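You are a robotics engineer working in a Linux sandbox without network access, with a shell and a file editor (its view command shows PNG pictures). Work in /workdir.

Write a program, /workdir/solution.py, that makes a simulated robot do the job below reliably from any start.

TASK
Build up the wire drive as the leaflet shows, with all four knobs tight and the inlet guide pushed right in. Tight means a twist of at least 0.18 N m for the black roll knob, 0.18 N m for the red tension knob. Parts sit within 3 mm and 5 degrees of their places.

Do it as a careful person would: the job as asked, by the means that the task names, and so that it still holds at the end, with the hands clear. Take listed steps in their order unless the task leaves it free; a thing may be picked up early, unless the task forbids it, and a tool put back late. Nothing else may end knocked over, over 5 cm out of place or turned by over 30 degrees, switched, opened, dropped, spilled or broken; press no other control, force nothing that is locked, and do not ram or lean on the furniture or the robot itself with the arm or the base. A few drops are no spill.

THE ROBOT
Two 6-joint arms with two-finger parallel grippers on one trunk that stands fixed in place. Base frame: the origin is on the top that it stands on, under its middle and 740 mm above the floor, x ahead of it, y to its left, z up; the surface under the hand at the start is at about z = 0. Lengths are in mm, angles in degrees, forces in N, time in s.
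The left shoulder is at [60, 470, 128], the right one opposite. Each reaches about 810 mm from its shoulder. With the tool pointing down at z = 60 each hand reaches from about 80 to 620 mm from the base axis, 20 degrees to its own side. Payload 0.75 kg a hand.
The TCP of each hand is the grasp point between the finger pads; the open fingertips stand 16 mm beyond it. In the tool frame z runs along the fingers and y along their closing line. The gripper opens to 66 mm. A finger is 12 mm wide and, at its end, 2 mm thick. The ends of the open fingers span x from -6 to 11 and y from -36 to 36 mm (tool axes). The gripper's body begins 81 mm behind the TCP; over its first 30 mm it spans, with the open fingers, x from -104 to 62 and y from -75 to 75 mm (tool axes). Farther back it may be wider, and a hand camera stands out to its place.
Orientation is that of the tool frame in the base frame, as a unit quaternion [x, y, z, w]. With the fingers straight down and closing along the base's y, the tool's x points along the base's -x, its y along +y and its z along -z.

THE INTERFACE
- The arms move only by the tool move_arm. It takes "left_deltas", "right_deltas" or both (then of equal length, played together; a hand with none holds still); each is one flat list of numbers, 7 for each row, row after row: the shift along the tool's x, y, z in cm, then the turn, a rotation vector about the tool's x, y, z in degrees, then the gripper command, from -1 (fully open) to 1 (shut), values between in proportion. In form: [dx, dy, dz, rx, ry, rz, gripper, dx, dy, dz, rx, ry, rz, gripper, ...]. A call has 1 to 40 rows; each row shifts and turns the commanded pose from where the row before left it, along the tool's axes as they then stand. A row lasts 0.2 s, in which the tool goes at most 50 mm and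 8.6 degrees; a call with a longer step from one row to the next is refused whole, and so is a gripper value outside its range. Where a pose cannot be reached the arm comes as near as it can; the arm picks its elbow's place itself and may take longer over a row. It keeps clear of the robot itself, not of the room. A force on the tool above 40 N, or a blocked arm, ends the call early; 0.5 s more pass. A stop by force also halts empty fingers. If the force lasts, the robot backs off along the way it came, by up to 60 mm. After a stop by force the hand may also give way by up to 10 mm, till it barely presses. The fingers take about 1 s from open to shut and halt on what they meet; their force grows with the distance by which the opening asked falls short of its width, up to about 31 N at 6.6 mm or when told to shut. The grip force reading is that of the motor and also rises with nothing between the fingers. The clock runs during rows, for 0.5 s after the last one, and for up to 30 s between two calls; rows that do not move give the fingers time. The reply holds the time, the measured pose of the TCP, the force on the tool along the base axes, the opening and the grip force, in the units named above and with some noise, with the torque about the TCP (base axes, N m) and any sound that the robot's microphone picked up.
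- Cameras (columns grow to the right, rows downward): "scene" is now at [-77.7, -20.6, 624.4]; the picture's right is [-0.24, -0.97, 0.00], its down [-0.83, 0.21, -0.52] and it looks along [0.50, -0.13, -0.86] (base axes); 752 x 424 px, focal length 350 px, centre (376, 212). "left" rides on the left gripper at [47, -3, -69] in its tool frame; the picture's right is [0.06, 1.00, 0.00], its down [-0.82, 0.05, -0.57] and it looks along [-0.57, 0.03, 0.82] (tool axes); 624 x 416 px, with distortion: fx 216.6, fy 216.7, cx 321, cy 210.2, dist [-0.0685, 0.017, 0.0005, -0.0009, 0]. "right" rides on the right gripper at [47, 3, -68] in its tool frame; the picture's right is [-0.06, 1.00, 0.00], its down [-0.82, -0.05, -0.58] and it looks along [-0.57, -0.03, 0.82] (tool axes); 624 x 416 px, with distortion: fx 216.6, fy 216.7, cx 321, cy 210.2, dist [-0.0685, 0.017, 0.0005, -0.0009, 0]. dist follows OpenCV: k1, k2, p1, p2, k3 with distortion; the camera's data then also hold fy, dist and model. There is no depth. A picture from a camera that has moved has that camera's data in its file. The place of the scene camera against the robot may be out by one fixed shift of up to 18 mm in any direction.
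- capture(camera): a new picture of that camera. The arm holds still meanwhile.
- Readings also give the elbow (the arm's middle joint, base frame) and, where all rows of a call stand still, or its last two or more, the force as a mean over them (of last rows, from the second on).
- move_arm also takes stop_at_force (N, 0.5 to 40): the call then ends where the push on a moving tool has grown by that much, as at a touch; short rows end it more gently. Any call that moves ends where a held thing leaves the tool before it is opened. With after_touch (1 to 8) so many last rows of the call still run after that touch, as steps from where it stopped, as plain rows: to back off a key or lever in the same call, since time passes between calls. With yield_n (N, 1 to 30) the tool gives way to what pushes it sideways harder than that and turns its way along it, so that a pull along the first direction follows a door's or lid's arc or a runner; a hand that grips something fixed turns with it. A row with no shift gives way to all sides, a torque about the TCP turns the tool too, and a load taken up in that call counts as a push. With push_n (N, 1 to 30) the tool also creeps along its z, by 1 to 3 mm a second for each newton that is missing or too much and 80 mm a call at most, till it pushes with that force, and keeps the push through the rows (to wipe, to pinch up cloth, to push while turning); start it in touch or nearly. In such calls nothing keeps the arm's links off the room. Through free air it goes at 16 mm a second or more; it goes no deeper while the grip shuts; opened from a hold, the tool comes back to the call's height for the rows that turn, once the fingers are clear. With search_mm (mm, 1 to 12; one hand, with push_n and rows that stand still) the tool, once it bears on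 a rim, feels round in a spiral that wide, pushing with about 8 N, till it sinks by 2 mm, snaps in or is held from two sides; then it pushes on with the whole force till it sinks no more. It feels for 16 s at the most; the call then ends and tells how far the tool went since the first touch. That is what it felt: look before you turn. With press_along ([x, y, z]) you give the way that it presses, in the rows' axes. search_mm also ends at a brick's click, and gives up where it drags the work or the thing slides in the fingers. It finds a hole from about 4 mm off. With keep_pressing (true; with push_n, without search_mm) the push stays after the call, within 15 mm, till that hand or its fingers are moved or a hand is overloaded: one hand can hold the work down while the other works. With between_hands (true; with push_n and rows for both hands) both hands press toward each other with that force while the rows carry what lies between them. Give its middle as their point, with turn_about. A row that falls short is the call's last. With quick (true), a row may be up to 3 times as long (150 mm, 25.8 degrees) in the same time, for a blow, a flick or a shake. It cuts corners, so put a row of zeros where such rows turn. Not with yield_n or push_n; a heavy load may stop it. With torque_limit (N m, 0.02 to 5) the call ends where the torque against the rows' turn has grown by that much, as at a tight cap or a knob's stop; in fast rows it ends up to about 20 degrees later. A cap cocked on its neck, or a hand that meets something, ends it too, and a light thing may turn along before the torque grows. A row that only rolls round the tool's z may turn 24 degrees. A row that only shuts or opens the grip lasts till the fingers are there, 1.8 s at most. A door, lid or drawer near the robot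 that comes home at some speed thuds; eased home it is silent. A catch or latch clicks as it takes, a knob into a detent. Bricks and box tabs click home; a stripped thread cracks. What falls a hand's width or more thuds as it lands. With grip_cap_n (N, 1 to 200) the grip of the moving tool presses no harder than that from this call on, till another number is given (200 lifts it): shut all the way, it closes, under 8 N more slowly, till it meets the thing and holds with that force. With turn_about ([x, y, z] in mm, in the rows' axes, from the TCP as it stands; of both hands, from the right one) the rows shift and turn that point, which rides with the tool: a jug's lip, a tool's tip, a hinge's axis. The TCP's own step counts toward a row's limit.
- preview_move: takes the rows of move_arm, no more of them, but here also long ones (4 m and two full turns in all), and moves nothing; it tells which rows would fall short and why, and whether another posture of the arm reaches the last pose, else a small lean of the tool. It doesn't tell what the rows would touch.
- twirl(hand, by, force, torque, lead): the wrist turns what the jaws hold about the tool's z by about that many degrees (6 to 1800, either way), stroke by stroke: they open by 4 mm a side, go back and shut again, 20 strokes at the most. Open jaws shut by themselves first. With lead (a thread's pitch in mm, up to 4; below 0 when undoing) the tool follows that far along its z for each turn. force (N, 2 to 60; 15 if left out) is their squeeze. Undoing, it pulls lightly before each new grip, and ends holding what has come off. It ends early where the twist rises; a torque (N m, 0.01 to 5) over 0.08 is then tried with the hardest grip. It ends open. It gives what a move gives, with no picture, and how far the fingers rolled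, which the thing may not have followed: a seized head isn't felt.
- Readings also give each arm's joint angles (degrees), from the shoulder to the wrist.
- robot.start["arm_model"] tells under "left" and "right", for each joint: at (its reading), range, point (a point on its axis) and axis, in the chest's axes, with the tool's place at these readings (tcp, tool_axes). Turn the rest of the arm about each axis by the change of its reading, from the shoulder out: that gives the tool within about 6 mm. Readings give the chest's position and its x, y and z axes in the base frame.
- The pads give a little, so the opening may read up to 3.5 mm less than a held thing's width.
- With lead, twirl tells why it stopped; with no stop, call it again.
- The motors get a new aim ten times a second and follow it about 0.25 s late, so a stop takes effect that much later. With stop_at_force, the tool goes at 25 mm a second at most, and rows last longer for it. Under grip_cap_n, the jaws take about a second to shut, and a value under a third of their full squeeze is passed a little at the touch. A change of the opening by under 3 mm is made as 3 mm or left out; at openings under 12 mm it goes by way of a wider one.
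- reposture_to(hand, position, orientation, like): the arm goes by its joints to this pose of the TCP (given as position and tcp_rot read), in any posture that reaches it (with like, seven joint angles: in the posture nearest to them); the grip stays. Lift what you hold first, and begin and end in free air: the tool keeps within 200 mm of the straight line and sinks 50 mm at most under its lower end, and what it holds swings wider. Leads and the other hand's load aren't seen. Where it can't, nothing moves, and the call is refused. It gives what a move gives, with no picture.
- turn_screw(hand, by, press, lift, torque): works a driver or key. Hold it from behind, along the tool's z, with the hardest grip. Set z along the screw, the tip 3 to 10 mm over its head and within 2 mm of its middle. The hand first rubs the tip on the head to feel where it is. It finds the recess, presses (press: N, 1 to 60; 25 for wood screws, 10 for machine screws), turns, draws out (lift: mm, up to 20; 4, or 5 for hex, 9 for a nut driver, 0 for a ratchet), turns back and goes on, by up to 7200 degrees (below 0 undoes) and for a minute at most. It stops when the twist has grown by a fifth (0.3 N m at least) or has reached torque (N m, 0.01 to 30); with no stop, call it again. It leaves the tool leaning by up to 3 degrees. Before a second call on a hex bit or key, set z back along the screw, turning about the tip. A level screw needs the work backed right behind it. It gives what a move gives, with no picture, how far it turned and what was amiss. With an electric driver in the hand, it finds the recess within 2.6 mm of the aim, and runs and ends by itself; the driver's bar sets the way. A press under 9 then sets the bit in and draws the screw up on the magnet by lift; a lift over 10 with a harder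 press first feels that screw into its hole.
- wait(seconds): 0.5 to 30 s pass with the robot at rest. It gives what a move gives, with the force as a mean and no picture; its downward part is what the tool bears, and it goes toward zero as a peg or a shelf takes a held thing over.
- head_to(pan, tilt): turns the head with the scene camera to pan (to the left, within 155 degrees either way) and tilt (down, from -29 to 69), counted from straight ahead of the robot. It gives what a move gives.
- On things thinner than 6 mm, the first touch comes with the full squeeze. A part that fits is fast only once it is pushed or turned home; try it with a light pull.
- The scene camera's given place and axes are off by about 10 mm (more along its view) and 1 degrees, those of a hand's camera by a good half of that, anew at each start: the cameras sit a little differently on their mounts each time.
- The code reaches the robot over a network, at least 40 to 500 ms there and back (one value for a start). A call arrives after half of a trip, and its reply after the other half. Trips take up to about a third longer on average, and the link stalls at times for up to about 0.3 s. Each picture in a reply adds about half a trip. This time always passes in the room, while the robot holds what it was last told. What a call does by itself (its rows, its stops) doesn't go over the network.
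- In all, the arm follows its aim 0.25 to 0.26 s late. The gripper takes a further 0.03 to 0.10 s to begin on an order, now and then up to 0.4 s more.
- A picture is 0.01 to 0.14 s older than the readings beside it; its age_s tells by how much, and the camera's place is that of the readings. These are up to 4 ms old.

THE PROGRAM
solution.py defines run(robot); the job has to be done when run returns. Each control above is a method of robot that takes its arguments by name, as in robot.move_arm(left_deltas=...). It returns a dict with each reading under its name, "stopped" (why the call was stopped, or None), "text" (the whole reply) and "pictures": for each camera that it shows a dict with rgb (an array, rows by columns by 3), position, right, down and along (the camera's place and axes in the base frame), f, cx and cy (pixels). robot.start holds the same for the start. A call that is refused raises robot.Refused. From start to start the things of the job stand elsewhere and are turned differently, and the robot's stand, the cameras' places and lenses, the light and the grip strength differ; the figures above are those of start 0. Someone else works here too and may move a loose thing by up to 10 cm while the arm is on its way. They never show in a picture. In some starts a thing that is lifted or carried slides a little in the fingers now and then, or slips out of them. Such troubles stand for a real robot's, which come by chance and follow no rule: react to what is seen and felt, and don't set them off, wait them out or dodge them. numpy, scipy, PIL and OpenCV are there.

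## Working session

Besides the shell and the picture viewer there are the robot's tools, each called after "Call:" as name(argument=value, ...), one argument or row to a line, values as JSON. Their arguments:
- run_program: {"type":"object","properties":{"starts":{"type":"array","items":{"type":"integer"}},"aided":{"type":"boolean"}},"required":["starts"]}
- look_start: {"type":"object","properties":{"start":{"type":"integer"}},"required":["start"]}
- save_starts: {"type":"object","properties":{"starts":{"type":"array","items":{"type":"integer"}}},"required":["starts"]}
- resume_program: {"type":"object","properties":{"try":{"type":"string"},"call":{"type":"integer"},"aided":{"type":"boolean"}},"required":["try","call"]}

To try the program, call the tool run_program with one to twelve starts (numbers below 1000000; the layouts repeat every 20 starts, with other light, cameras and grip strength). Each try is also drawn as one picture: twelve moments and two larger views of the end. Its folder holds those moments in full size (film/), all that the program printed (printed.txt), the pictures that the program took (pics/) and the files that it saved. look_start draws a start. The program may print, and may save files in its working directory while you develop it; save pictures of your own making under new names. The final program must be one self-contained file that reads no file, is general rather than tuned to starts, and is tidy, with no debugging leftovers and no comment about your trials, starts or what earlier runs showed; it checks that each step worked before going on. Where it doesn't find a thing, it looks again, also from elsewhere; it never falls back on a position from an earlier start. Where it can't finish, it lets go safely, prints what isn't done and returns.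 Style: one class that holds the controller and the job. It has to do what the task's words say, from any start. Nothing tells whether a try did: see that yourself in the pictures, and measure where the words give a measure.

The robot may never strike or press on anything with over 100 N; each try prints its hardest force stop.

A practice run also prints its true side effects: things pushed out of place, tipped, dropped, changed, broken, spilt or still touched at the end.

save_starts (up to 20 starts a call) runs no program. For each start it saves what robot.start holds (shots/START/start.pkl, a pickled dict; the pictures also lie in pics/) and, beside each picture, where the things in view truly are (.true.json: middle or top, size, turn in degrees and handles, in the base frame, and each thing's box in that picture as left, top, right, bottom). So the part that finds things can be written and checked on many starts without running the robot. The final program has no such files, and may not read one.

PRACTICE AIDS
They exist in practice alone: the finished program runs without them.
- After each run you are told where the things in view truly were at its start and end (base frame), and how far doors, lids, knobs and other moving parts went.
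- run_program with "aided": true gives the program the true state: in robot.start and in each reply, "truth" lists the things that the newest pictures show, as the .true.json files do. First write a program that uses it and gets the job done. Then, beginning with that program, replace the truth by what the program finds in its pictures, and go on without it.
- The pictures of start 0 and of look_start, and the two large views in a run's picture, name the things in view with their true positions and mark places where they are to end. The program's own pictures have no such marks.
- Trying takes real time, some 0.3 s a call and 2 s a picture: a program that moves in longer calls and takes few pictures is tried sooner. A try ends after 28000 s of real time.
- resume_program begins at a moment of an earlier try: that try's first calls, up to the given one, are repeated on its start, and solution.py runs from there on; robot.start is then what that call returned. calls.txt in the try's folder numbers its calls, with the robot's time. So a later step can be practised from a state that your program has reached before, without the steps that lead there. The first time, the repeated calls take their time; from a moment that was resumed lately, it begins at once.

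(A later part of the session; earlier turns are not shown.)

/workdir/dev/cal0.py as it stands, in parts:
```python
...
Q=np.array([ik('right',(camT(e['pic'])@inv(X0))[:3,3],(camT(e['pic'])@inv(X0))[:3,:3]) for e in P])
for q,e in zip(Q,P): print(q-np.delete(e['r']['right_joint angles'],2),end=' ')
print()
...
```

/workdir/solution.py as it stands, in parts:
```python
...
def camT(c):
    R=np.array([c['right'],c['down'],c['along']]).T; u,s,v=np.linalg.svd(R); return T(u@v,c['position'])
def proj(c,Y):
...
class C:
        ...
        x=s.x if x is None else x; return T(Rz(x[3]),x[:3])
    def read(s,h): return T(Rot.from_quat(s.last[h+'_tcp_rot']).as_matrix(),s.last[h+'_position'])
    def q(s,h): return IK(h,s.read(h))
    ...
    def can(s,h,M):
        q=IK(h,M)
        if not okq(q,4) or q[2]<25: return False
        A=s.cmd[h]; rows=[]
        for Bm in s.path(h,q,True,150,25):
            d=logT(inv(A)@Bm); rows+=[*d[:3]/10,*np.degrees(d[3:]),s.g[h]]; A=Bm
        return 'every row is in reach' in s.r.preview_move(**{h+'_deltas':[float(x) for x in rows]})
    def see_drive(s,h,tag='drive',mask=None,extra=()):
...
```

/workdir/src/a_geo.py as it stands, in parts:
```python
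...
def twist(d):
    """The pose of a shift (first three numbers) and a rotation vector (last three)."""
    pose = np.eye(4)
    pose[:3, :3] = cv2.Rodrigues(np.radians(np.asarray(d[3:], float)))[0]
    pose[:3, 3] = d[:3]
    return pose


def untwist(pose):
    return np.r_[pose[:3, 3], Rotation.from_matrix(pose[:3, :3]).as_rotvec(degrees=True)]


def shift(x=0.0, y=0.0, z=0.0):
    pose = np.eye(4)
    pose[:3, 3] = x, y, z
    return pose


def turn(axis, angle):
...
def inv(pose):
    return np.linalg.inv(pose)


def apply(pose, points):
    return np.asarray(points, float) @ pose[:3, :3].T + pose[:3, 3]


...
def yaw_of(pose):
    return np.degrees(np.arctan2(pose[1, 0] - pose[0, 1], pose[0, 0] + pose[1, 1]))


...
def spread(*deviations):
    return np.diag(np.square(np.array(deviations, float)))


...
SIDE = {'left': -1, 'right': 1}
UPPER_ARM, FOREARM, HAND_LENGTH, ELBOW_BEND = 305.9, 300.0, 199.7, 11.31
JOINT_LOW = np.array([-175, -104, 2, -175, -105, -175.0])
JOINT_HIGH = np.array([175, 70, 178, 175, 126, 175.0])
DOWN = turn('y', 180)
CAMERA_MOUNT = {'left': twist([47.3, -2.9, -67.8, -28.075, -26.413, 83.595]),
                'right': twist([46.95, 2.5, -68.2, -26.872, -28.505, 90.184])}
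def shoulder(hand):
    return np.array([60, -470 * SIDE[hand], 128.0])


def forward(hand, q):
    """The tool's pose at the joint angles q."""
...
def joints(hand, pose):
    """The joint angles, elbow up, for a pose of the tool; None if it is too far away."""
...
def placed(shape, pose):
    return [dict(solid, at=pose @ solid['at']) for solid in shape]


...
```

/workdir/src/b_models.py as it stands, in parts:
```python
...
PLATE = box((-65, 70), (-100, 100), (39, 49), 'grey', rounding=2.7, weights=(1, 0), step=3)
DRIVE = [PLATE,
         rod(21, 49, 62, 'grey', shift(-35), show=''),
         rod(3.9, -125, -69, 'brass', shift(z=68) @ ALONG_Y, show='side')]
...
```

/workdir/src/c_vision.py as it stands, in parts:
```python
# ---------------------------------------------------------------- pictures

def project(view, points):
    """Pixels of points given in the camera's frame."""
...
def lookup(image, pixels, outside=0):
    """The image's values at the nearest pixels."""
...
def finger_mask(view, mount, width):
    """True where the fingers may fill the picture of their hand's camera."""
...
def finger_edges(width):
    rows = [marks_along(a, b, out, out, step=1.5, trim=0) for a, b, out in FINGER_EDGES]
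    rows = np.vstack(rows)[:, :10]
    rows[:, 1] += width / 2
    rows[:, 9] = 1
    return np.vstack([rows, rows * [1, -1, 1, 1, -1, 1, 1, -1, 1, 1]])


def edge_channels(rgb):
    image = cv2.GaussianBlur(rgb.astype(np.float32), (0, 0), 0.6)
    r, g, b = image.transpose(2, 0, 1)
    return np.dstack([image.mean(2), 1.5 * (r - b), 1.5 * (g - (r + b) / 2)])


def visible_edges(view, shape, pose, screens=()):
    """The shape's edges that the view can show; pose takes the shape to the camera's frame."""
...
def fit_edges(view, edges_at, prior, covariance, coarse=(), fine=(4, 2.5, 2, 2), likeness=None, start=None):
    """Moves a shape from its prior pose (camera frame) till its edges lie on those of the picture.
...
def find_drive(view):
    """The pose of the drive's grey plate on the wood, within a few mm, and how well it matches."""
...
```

```bash
cd /workdir/src; cat > d_ctrl.py <<'E'
# ---------------------------------------------------------------- the controller and the job

SAG = np.array([0, 0.9, 0.45, 0, 0.1, 0])
FRICTION = np.array([0.13, 0.6, 0.33, 0.15, 0.2, 0.2])
CALIBRATION_VIEWS = [(0, 75, 260), (45, 60, 220), (90, 45, 220), (90, 70, 190), (135, 60, 200),
                     (180, 75, 200), (0, 50, 200), (-45, 70, 200), (60, 30, 230)]


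class WireDriveBuilder:
    def __init__(self, robot):
        self.robot = robot
        self.now = robot.start
        self.opening = {hand: 66.0 for hand in SIDE}
        self.lag = {hand: np.zeros(6) for hand in SIDE}
        # The drive's x, y, z and yaw; then for each arm six joint offsets and its camera's mounting error.
        self.state = np.zeros(28)
        self.doubt = spread(30, 30, 1, 4, *[1.5, 1.5, 1.5, 3, 3, 3, 8, 8, 8, 0.7, 0.7, 0.7] * 2)
        self.fitted = []

    # ------------------------------------------------------------ what the robot knows of itself

    def arm_errors(self, hand, state=None):
        state = self.state if state is None else state
        return state[4:16] if hand == 'left' else state[16:]

    def drive(self, state=None):
        state = self.state if state is None else state
        return shift(*state[:3]) @ turn('z', state[3])

    def mount(self, hand, state=None):
        return CAMERA_MOUNT[hand] @ twist(self.arm_errors(hand, state)[6:])

    def angles(self, hand):
        """The joint angles as read; the tool's pose gives them more finely than the list of joints."""
        pose = shift(*self.now[hand + '_position'])
        pose[:3, :3] = Rotation.from_quat(self.now[hand + '_tcp_rot']).as_matrix()
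        q = joints(hand, pose)
        return np.delete(self.now[hand + '_joint angles'], 2) if q is None else q

    def tool(self, hand, state=None):
        return forward(hand, self.angles(hand) + self.arm_errors(hand, state)[:6])

    def camera(self, hand, state=None):
        return self.tool(hand, state) @ self.mount(hand, state)

    def width(self, hand):
        return self.now[hand + '_width']

    def solve(self, hand, pose, margin=2):
        """The joint readings at which the tool truly has that pose; None if it is out of reach."""
        q = joints(hand, pose)
        if q is None:
            return None
        q = q - self.arm_errors(hand)[:6]
        inside = (q > JOINT_LOW + margin).all() and (q < JOINT_HIGH - margin).all()
        return q if inside and q[2] > ELBOW_BEND + 4 * margin else None

    # ------------------------------------------------------------ moving

    def rows(self, hand, path, hold=0):
        """The rows that take the joints along the path, each joint led by as much as its friction."""
        q, lag = self.angles(hand), self.lag[hand]
        moving = np.ptp([q, *path], axis=0) > 0.03
        grip = float(1 - self.opening[hand] / 33)
        aim, rows = forward(hand, q - SAG - lag), []
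        for following in path:
            lag = np.where(moving, -np.sign(following - q) * FRICTION, lag)
            q, before, aim = following, aim, forward(hand, following - SAG - lag)
            rows.append([*map(float, untwist(inv(before) @ aim) / [10, 10, 10, 1, 1, 1]), grip])
        return rows + [[0.0] * 6 + [grip]] * hold, lag

    def follow(self, hand, path, hold=1, **options):
        """Runs the path; returns whether it ran to its end."""
        rows, self.lag[hand] = self.rows(hand, path, hold)
        for first in range(0, len(rows), 40):
            self.now = self.robot.move_arm(**{hand + '_deltas': sum(rows[first:first + 40], [])}, **options)
            if self.now['stopped']:
                return False
        return True

    def path(self, hand, goal, step, straight=True):
        """Joint readings on the way to the goal, easing in and out, with at most step mm a row."""
        start, q0, q1 = self.tool(hand), self.angles(hand), self.solve(hand, goal, 0.5)
        if q1 is None:
            raise Unfinished('a pose is out of reach of the %s arm' % hand)
        change = untwist(inv(start) @ goal)
        length = max(np.linalg.norm(change[:3]), 5 * np.linalg.norm(change[3:]), 6 * abs(q1 - q0).max())
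        count = int(1.3 * length / step) + 1
        pace = np.minimum(np.minimum(np.arange(count) + 1, np.arange(count, 0, -1)), 3)
        shares = np.cumsum(pace) / pace.sum()
        path = [self.solve(hand, start @ twist(change * s), 0.5) if straight else None for s in shares]
        return [q0 + (q1 - q0) * s if q is None else q for q, s in zip(path, shares)]

    def move(self, hand, goal, step=25, straight=True, **options):
        return self.follow(hand, self.path(hand, goal, step, straight), **options)

    def settle(self, hand, goal, within=0.4, tries=5):
        """Corrects the tool's place till it is that near the goal sideways."""
        for _ in range(tries):
            miss = self.tool(hand)[:3, 3] - goal[:3, 3]
            if np.hypot(*miss[:2]) < within and abs(miss[2]) < 3 * within:
                break
            self.move(hand, goal, 10)

    def set_jaws(self, hand, opening, hold=0):
        self.opening[hand] = float(np.clip(opening, 0, 66))
        self.follow(hand, [], hold=1 + hold)

    def robot_allows(self, hand, path):
        """Whether the arm can go that way without meeting the robot itself."""
        rows, _ = self.rows(hand, path[::-1][::max(1, len(path) // 8)][::-1])
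        return 'every row is in reach' in self.robot.preview_move(**{hand + '_deltas': sum(rows, [])})

    def park(self, hand):
        self.move(hand, shift(250, -370 * SIDE[hand], 240) @ DOWN, straight=False)

    # ------------------------------------------------------------ looking

    def look(self, camera):
        view = dict(self.robot.capture(camera=camera)['pictures'][camera])
        view['edges'] = edge_channels(view['rgb'])
        if camera in SIDE:
            view['pose'] = self.camera(camera)
            view['free'] = ~finger_mask(view, self.mount(camera), self.width(camera))
        else:
            view['pose'] = shift(*view['position'])
            axes = np.transpose([view['right'], view['down'], view['along']])
            view['pose'][:3, :3] = Rotation.from_matrix(axes).as_matrix()
            view['free'] = np.ones(view['rgb'].shape[:2], bool)
        return view

    def linearise(self, predict, state):
        pose = predict(state)
        slopes = [untwist(inv(pose) @ predict(state + d)) / 0.01 for d in np.eye(len(state)) * 0.01]
        return pose, np.transpose(slopes)

    def learn(self, predict, noise, fit):
        """Fits a pose that the state predicts, and corrects the state by it (a Kalman step)."""
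        prior, slopes = self.linearise(predict, self.state)
        expected = slopes @ self.doubt @ slopes.T + noise
        pose, covariance, share = fit(prior, expected)
        if share < 0.55:
            return prior, share
        measured = np.linalg.inv(np.linalg.inv(covariance) - 0.999999 * np.linalg.inv(expected))
        seen = pose @ twist(measured @ np.linalg.solve(expected, untwist(inv(prior) @ pose)))
        state = self.state
        for _ in range(3):
            prior, slopes = self.linearise(predict, state)
            gain = self.doubt @ slopes.T @ np.linalg.inv(slopes @ self.doubt @ slopes.T + noise + measured)
            state = self.state + gain @ (untwist(inv(prior) @ seen) + slopes @ (state - self.state))
        doubt = self.doubt - gain @ slopes @ self.doubt
        self.state, self.doubt = state, (doubt + doubt.T) / 2
        return pose, share

    def see_fingers(self, hand):
        """Finds how the hand's camera sits, from its own fingers in the picture."""
        view = self.look(hand)
        dark = -np.clip(view['edges'][..., 0], 0, 90)
        edges = finger_edges(self.width(hand))

        def fit(prior, expected):
            def edges_at(pose):
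                return edges[lookup(np.ones(dark.shape, bool), project(view, apply(pose, edges[:, :3])))]
            return fit_edges(view, edges_at, prior, expected, (24, 16, 8, 4), (2.5, 2), dark)
        return self.learn(lambda state: inv(self.mount(hand, state)), spread(*[0.15] * 3, *[0.05] * 3), fit)[1]

    def see_drive(self, hand, view, screens=()):
        """The drive's pose as this hand sees it from where it stands, and how well the picture fits."""
        def fit(prior, expected):
            unsure, start, coarse = np.sqrt(expected.diagonal()[:3].max()), None, ()
            if unsure > 4:
                start, coarse = inv(view['pose']) @ find_drive(view)[0], (25, 15, 8)
            elif unsure > 1:
                coarse = (12, 6)
            first, cool = prior if start is None else start, -view['edges'][..., 1].copy()
            if coarse:
                first = fit_edges(view, lambda pose: visible_edges(view, [PLATE], pose, DRIVE[3:5] + hidden),
                                  prior, expected, coarse, (), cool, first)[0]
            return fit_edges(view, lambda pose: visible_edges(view, DRIVE, pose, hidden + self.fitted),
                             prior, expected, (), (6, 3, 2, 2) if coarse else (4, 2.5, 2), start=first)
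        hidden = placed(screens, inv(self.drive()))
        camera = self.camera(hand)
        pose, share = self.learn(lambda state: inv(self.camera(hand, state)) @ self.drive(state),
                                 spread(0.3, 0.3, 0.4, 0.1, 0.1, 0.1), fit)
        view['pose'] = self.camera(hand)
        return view['pose'] @ pose, share

    def viewpoint(self, target, heading, dip, distance):
        """The tool's pose that shows the target clear of the fingers, from that way and distance."""
        eye = shift(*target) @ turn('z', heading) @ turn('y', dip) @ shift(-distance)
        return eye @ turn('y', -69) @ DOWN @ shift(-47, 0, 69)

    def calibrate(self, hand):
        for opening in (30, 66):
            self.set_jaws(hand, opening, hold=2)
            self.see_fingers(hand)
        for heading, dip, distance in CALIBRATION_VIEWS:
            for nearer in (0, 30, 60, 100):
                target = apply(self.drive(), [0, -0.7 * nearer * SIDE[hand], 55])
                goal = self.viewpoint(target, heading * SIDE[hand], dip, distance + 0.4 * nearer)
                if goal[2, 3] > 125 and self.solve(hand, goal, 4) is not None:
                    path = self.path(hand, goal, 25, straight=False)
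                    if self.robot_allows(hand, path):
                        self.follow(hand, path, hold=2)
                        self.see_drive(hand, self.look(hand))
                        break

    def begin(self):
        for hand in SIDE:
            self.park(hand)
        self.now = self.robot.head_to(pan=0, tilt=60)
        pose, _ = find_drive(self.look('scene'))
        self.state[:4] = *pose[:3, 3], yaw_of(pose)


Unfinished = RuntimeError
E
cat > dev.py <<'E'


import pickle, time
np.set_printoptions(precision=2, suppress=True, linewidth=200)
class Spy:
    def __init__(s, r, log): s.r, s.log, s.start, s.Refused, s.truth = r, log, r.start, r.Refused, None
    def __getattr__(s, name):
        def call(**kw):
            rep = getattr(s.r, name)(**kw)
            if rep.get('truth'): s.truth = rep['truth']
            if name not in ('capture', 'preview_move'):
                s.log.append(dict(kind=name, args=kw, r={k: v for k, v in rep.items() if k != 'pictures'}))
                odd = [k + ': ' + str(v) for k, v in rep.items() if not k.startswith(('left_', 'right_', 'chest', 'head', 'time_s', 'text', 'pictures', 'truth')) and v is not None]
                if odd or name in ('twirl',): print('    [%s t=%.1f]' % (name, rep['time_s']), odd)
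            return rep
        return call
class Dev(WireDriveBuilder):
    tag = None
    def __init__(s, robot):
        s.log = []; super().__init__(Spy(robot, s.log))
    def look(s, camera):
        v = super().look(camera)
        s.log.append(dict(kind='pic', h=camera, tag=s.tag, view={k: x for k, x in v.items() if k not in ('edges', 'free', 'likeness')}, state=s.state.copy(), truth=s.robot.truth,
                          r={k: x for k, x in s.now.items() if k not in ('pictures', 'text', 'arm_model')}, tool=s.tool(camera) if camera in SIDE else None, mount=s.mount(camera) if camera in SIDE else None))
        s.npic = getattr(s, 'npic', -1) + 1
        return v
    def see_fingers(s, hand):
        r = super().see_fingers(hand); print('fingers', hand, '%.2f' % r, s.arm_errors(hand)[6:]); return r
    def see_drive(s, hand, view, screens=()):
        before = s.drive(); cam = s.camera(hand); pose, share = super().see_drive(hand, view, screens)
        print('  #%d drive' % s.npic, hand, '%.2f' % share, 'innov', untwist(inv(inv(cam) @ before) @ inv(view['pose']) @ pose), 'W', s.state[:4]); s.log[-1].update(drive=pose, cam=view['pose']); return pose, share
    def save(s):
        pickle.dump(s.log, open('log.pkl', 'wb')); print('END' + ' ' * 3000)
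    def things(s, name):
        t = s.robot.truth; t = t['things'] if isinstance(t, dict) else t
        return [x for x in t if name in x['name']]
def run(robot):
    b = Dev(robot)
    try: experiment(b)
    except Exception:
        import traceback; print(traceback.format_exc())
    b.save()
E
cat > mk.sh <<'E'
#!/bin/bash
cd /workdir/src
cat a_geo.py b_models.py c_vision.py d_ctrl.py > core.py
( cat core.py dev.py $1 ) > ../solution.py
E
chmod +x mk.sh
cat > e2.py <<'E'
def friction(b, h):
    out = []
    for reach in (300, 450, 550):
        p = shoulder(h) + apply(turn('z', 25 * SIDE[h]), [reach, 0, 0]); p[2] = 130
        M = shift(*p) @ turn('z', 25 * SIDE[h]) @ DOWN
        b.move(h, M, straight=False)
        b.now = b.robot.reposture_to(hand=h, position=[float(x) for x in p], orientation=[float(x) for x in Rotation.from_matrix(M[:3, :3]).as_quat()])
        q = joints(h, M); print(h, reach, 'after reposture', b.angles(h) - q)
        for amp, n in ((-2.5, 8), (2.5, 8), (-2.5, 3), (2.5, 3), (-2.5, 8), (2.5, 8)):
            rows = []; d = amp / n * np.array([1, 1, -1, 1, 1, 1])
            for i in range(n):
                rows += [*map(float, untwist(inv(forward(h, q)) @ forward(h, q + d)) / [10, 10, 10, 1, 1, 1]), -1.]; q = q + d
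            b.now = b.robot.move_arm(**{h + '_deltas': rows + [0.] * 6 + [-1.]}); print('   ', amp, n, b.angles(h) - q)
        for d in ((10, 0, 0), (0, 10, 0), (0, 0, -30), (1, 0, -30), (1, 1, -30), (0, 0, -30), (0, 0, -50)):
            G = shift(*d) @ M; e = []
            for k in range(3):
                b.move(h, G, 10); e.append(b.tool(h)[:3, 3] - G[:3, 3])
            print('   to', d, *e)
def experiment(b):
    b.begin()
    for h in ('right', 'left'):
        b.calibrate(h); print(b.arm_errors(h)); b.park(h); friction(b, h); b.park(h)
E
./mk.sh e2.py; cd ..; python -c "import solution"
```

```text
(no output)
```

Call:
run_program(
  starts=[0,1],
)

```text
start 0: the program ran to its end; ended at 371 s after 235 calls; force stops 0; side effects: none; picture: runs/008_start0/film.png
truly, at the start (base frame, mm): centre guide middle [194.0, 51.0, 17.0], turned -174.0 degrees; inlet guide middle [227.0, 163.0, 8.0], turned 127.0 degrees; drive gear middle [297.0, 121.0, 12.0], turned 83.0 degrees; blue feed roll middle [435.0, -188.0, 7.0], turned 120.0 degrees; pressure arm middle [340.0, -267.0, 14.0], turned 73.0 degrees; drive gear middle [402.0, 235.0, 12.0], turned -21.0 degrees; blue feed roll middle [448.0, -11.0, 7.0], turned 177.0 degrees; pressure arm middle [431.0, -351.0, 14.0], turned -103.0 degrees; black roll knob middle [175.0, -125.0, 10.0], turned -13.0 degrees; red tension knob middle [257.0, -285.0, 14.0], turned -173.0 degrees; black roll knob middle [331.0, -354.0, 10.0], turned -91.0 degrees; red tension knob middle [136.0, -279.0, 14.0], turned -172.0 degrees; wire drive leaflet middle [603.0, -126.0, 133.0], turned -89.0 degrees
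truly, at the end (base frame, mm): centre guide middle [194.0, 51.0, 17.0], turned -174.0 degrees; inlet guide middle [227.0, 163.0, 8.0], turned 127.0 degrees; drive gear middle [297.0, 121.0, 12.0], turned 83.0 degrees; blue feed roll middle [435.0, -188.0, 7.0], turned 120.0 degrees; pressure arm middle [340.0, -267.0, 14.0], turned 73.0 degrees; drive gear middle [402.0, 235.0, 12.0], turned -21.0 degrees; blue feed roll middle [448.0, -11.0, 7.0], turned 177.0 degrees; pressure arm middle [431.0, -351.0, 14.0], turned -103.0 degrees; black roll knob middle [175.0, -125.0, 10.0], turned -13.0 degrees; red tension knob middle [257.0, -285.0, 14.0], turned -173.0 degrees; black roll knob middle [331.0, -354.0, 10.0], turned -91.0 degrees; red tension knob middle [136.0, -279.0, 14.0], turned -172.0 degrees

start 1: the program ran to its end; ended at 434 s after 246 calls; force stops 0; side effects: none; picture: runs/008_start1/film.png
truly, at the start (base frame, mm): centre guide middle [122.0, 147.0, 17.0], turned 84.0 degrees; inlet guide middle [271.0, 155.0, 8.0], turned 75.0 degrees; drive gear middle [430.0, 232.0, 12.0], turned 82.0 degrees; blue feed roll middle [438.0, -135.0, 7.0], turned 7.0 degrees; pressure arm middle [573.0, -322.0, 14.0], turned -5.0 degrees; drive gear middle [442.0, 347.0, 12.0], turned 94.0 degrees; blue feed roll middle [357.0, 276.0, 7.0], turned 7.0 degrees; pressure arm middle [145.0, -169.0, 14.0], turned -109.0 degrees; black roll knob middle [241.0, -92.0, 10.0], turned -90.0 degrees; red tension knob middle [284.0, -243.0, 14.0], turned -93.0 degrees; black roll knob middle [356.0, -183.0, 10.0], turned -116.0 degrees; red tension knob middle [382.0, -237.0, 14.0], turned -147.0 degrees; wire drive leaflet middle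 [604.0, 3.0, 133.0], turned -88.0 degrees
truly, at the end (base frame, mm): centre guide middle [122.0, 147.0, 17.0], turned 84.0 degrees; inlet guide middle [271.0, 155.0, 8.0], turned 75.0 degrees; drive gear middle [430.0, 232.0, 12.0], turned 82.0 degrees; blue feed roll middle [438.0, -135.0, 7.0], turned 7.0 degrees; pressure arm middle [573.0, -322.0, 14.0], turned -5.0 degrees; drive gear middle [442.0, 347.0, 12.0], turned 94.0 degrees; blue feed roll middle [357.0, 276.0, 7.0], turned 7.0 degrees; pressure arm middle [145.0, -169.0, 14.0], turned -109.0 degrees; black roll knob middle [241.0, -92.0, 10.0], turned -90.0 degrees; red tension knob middle [284.0, -243.0, 14.0], turned -93.0 degrees; black roll knob middle [356.0, -183.0, 10.0], turned -116.0 degrees; red tension knob middle [382.0, -237.0, 14.0], turned -147.0 degrees
```

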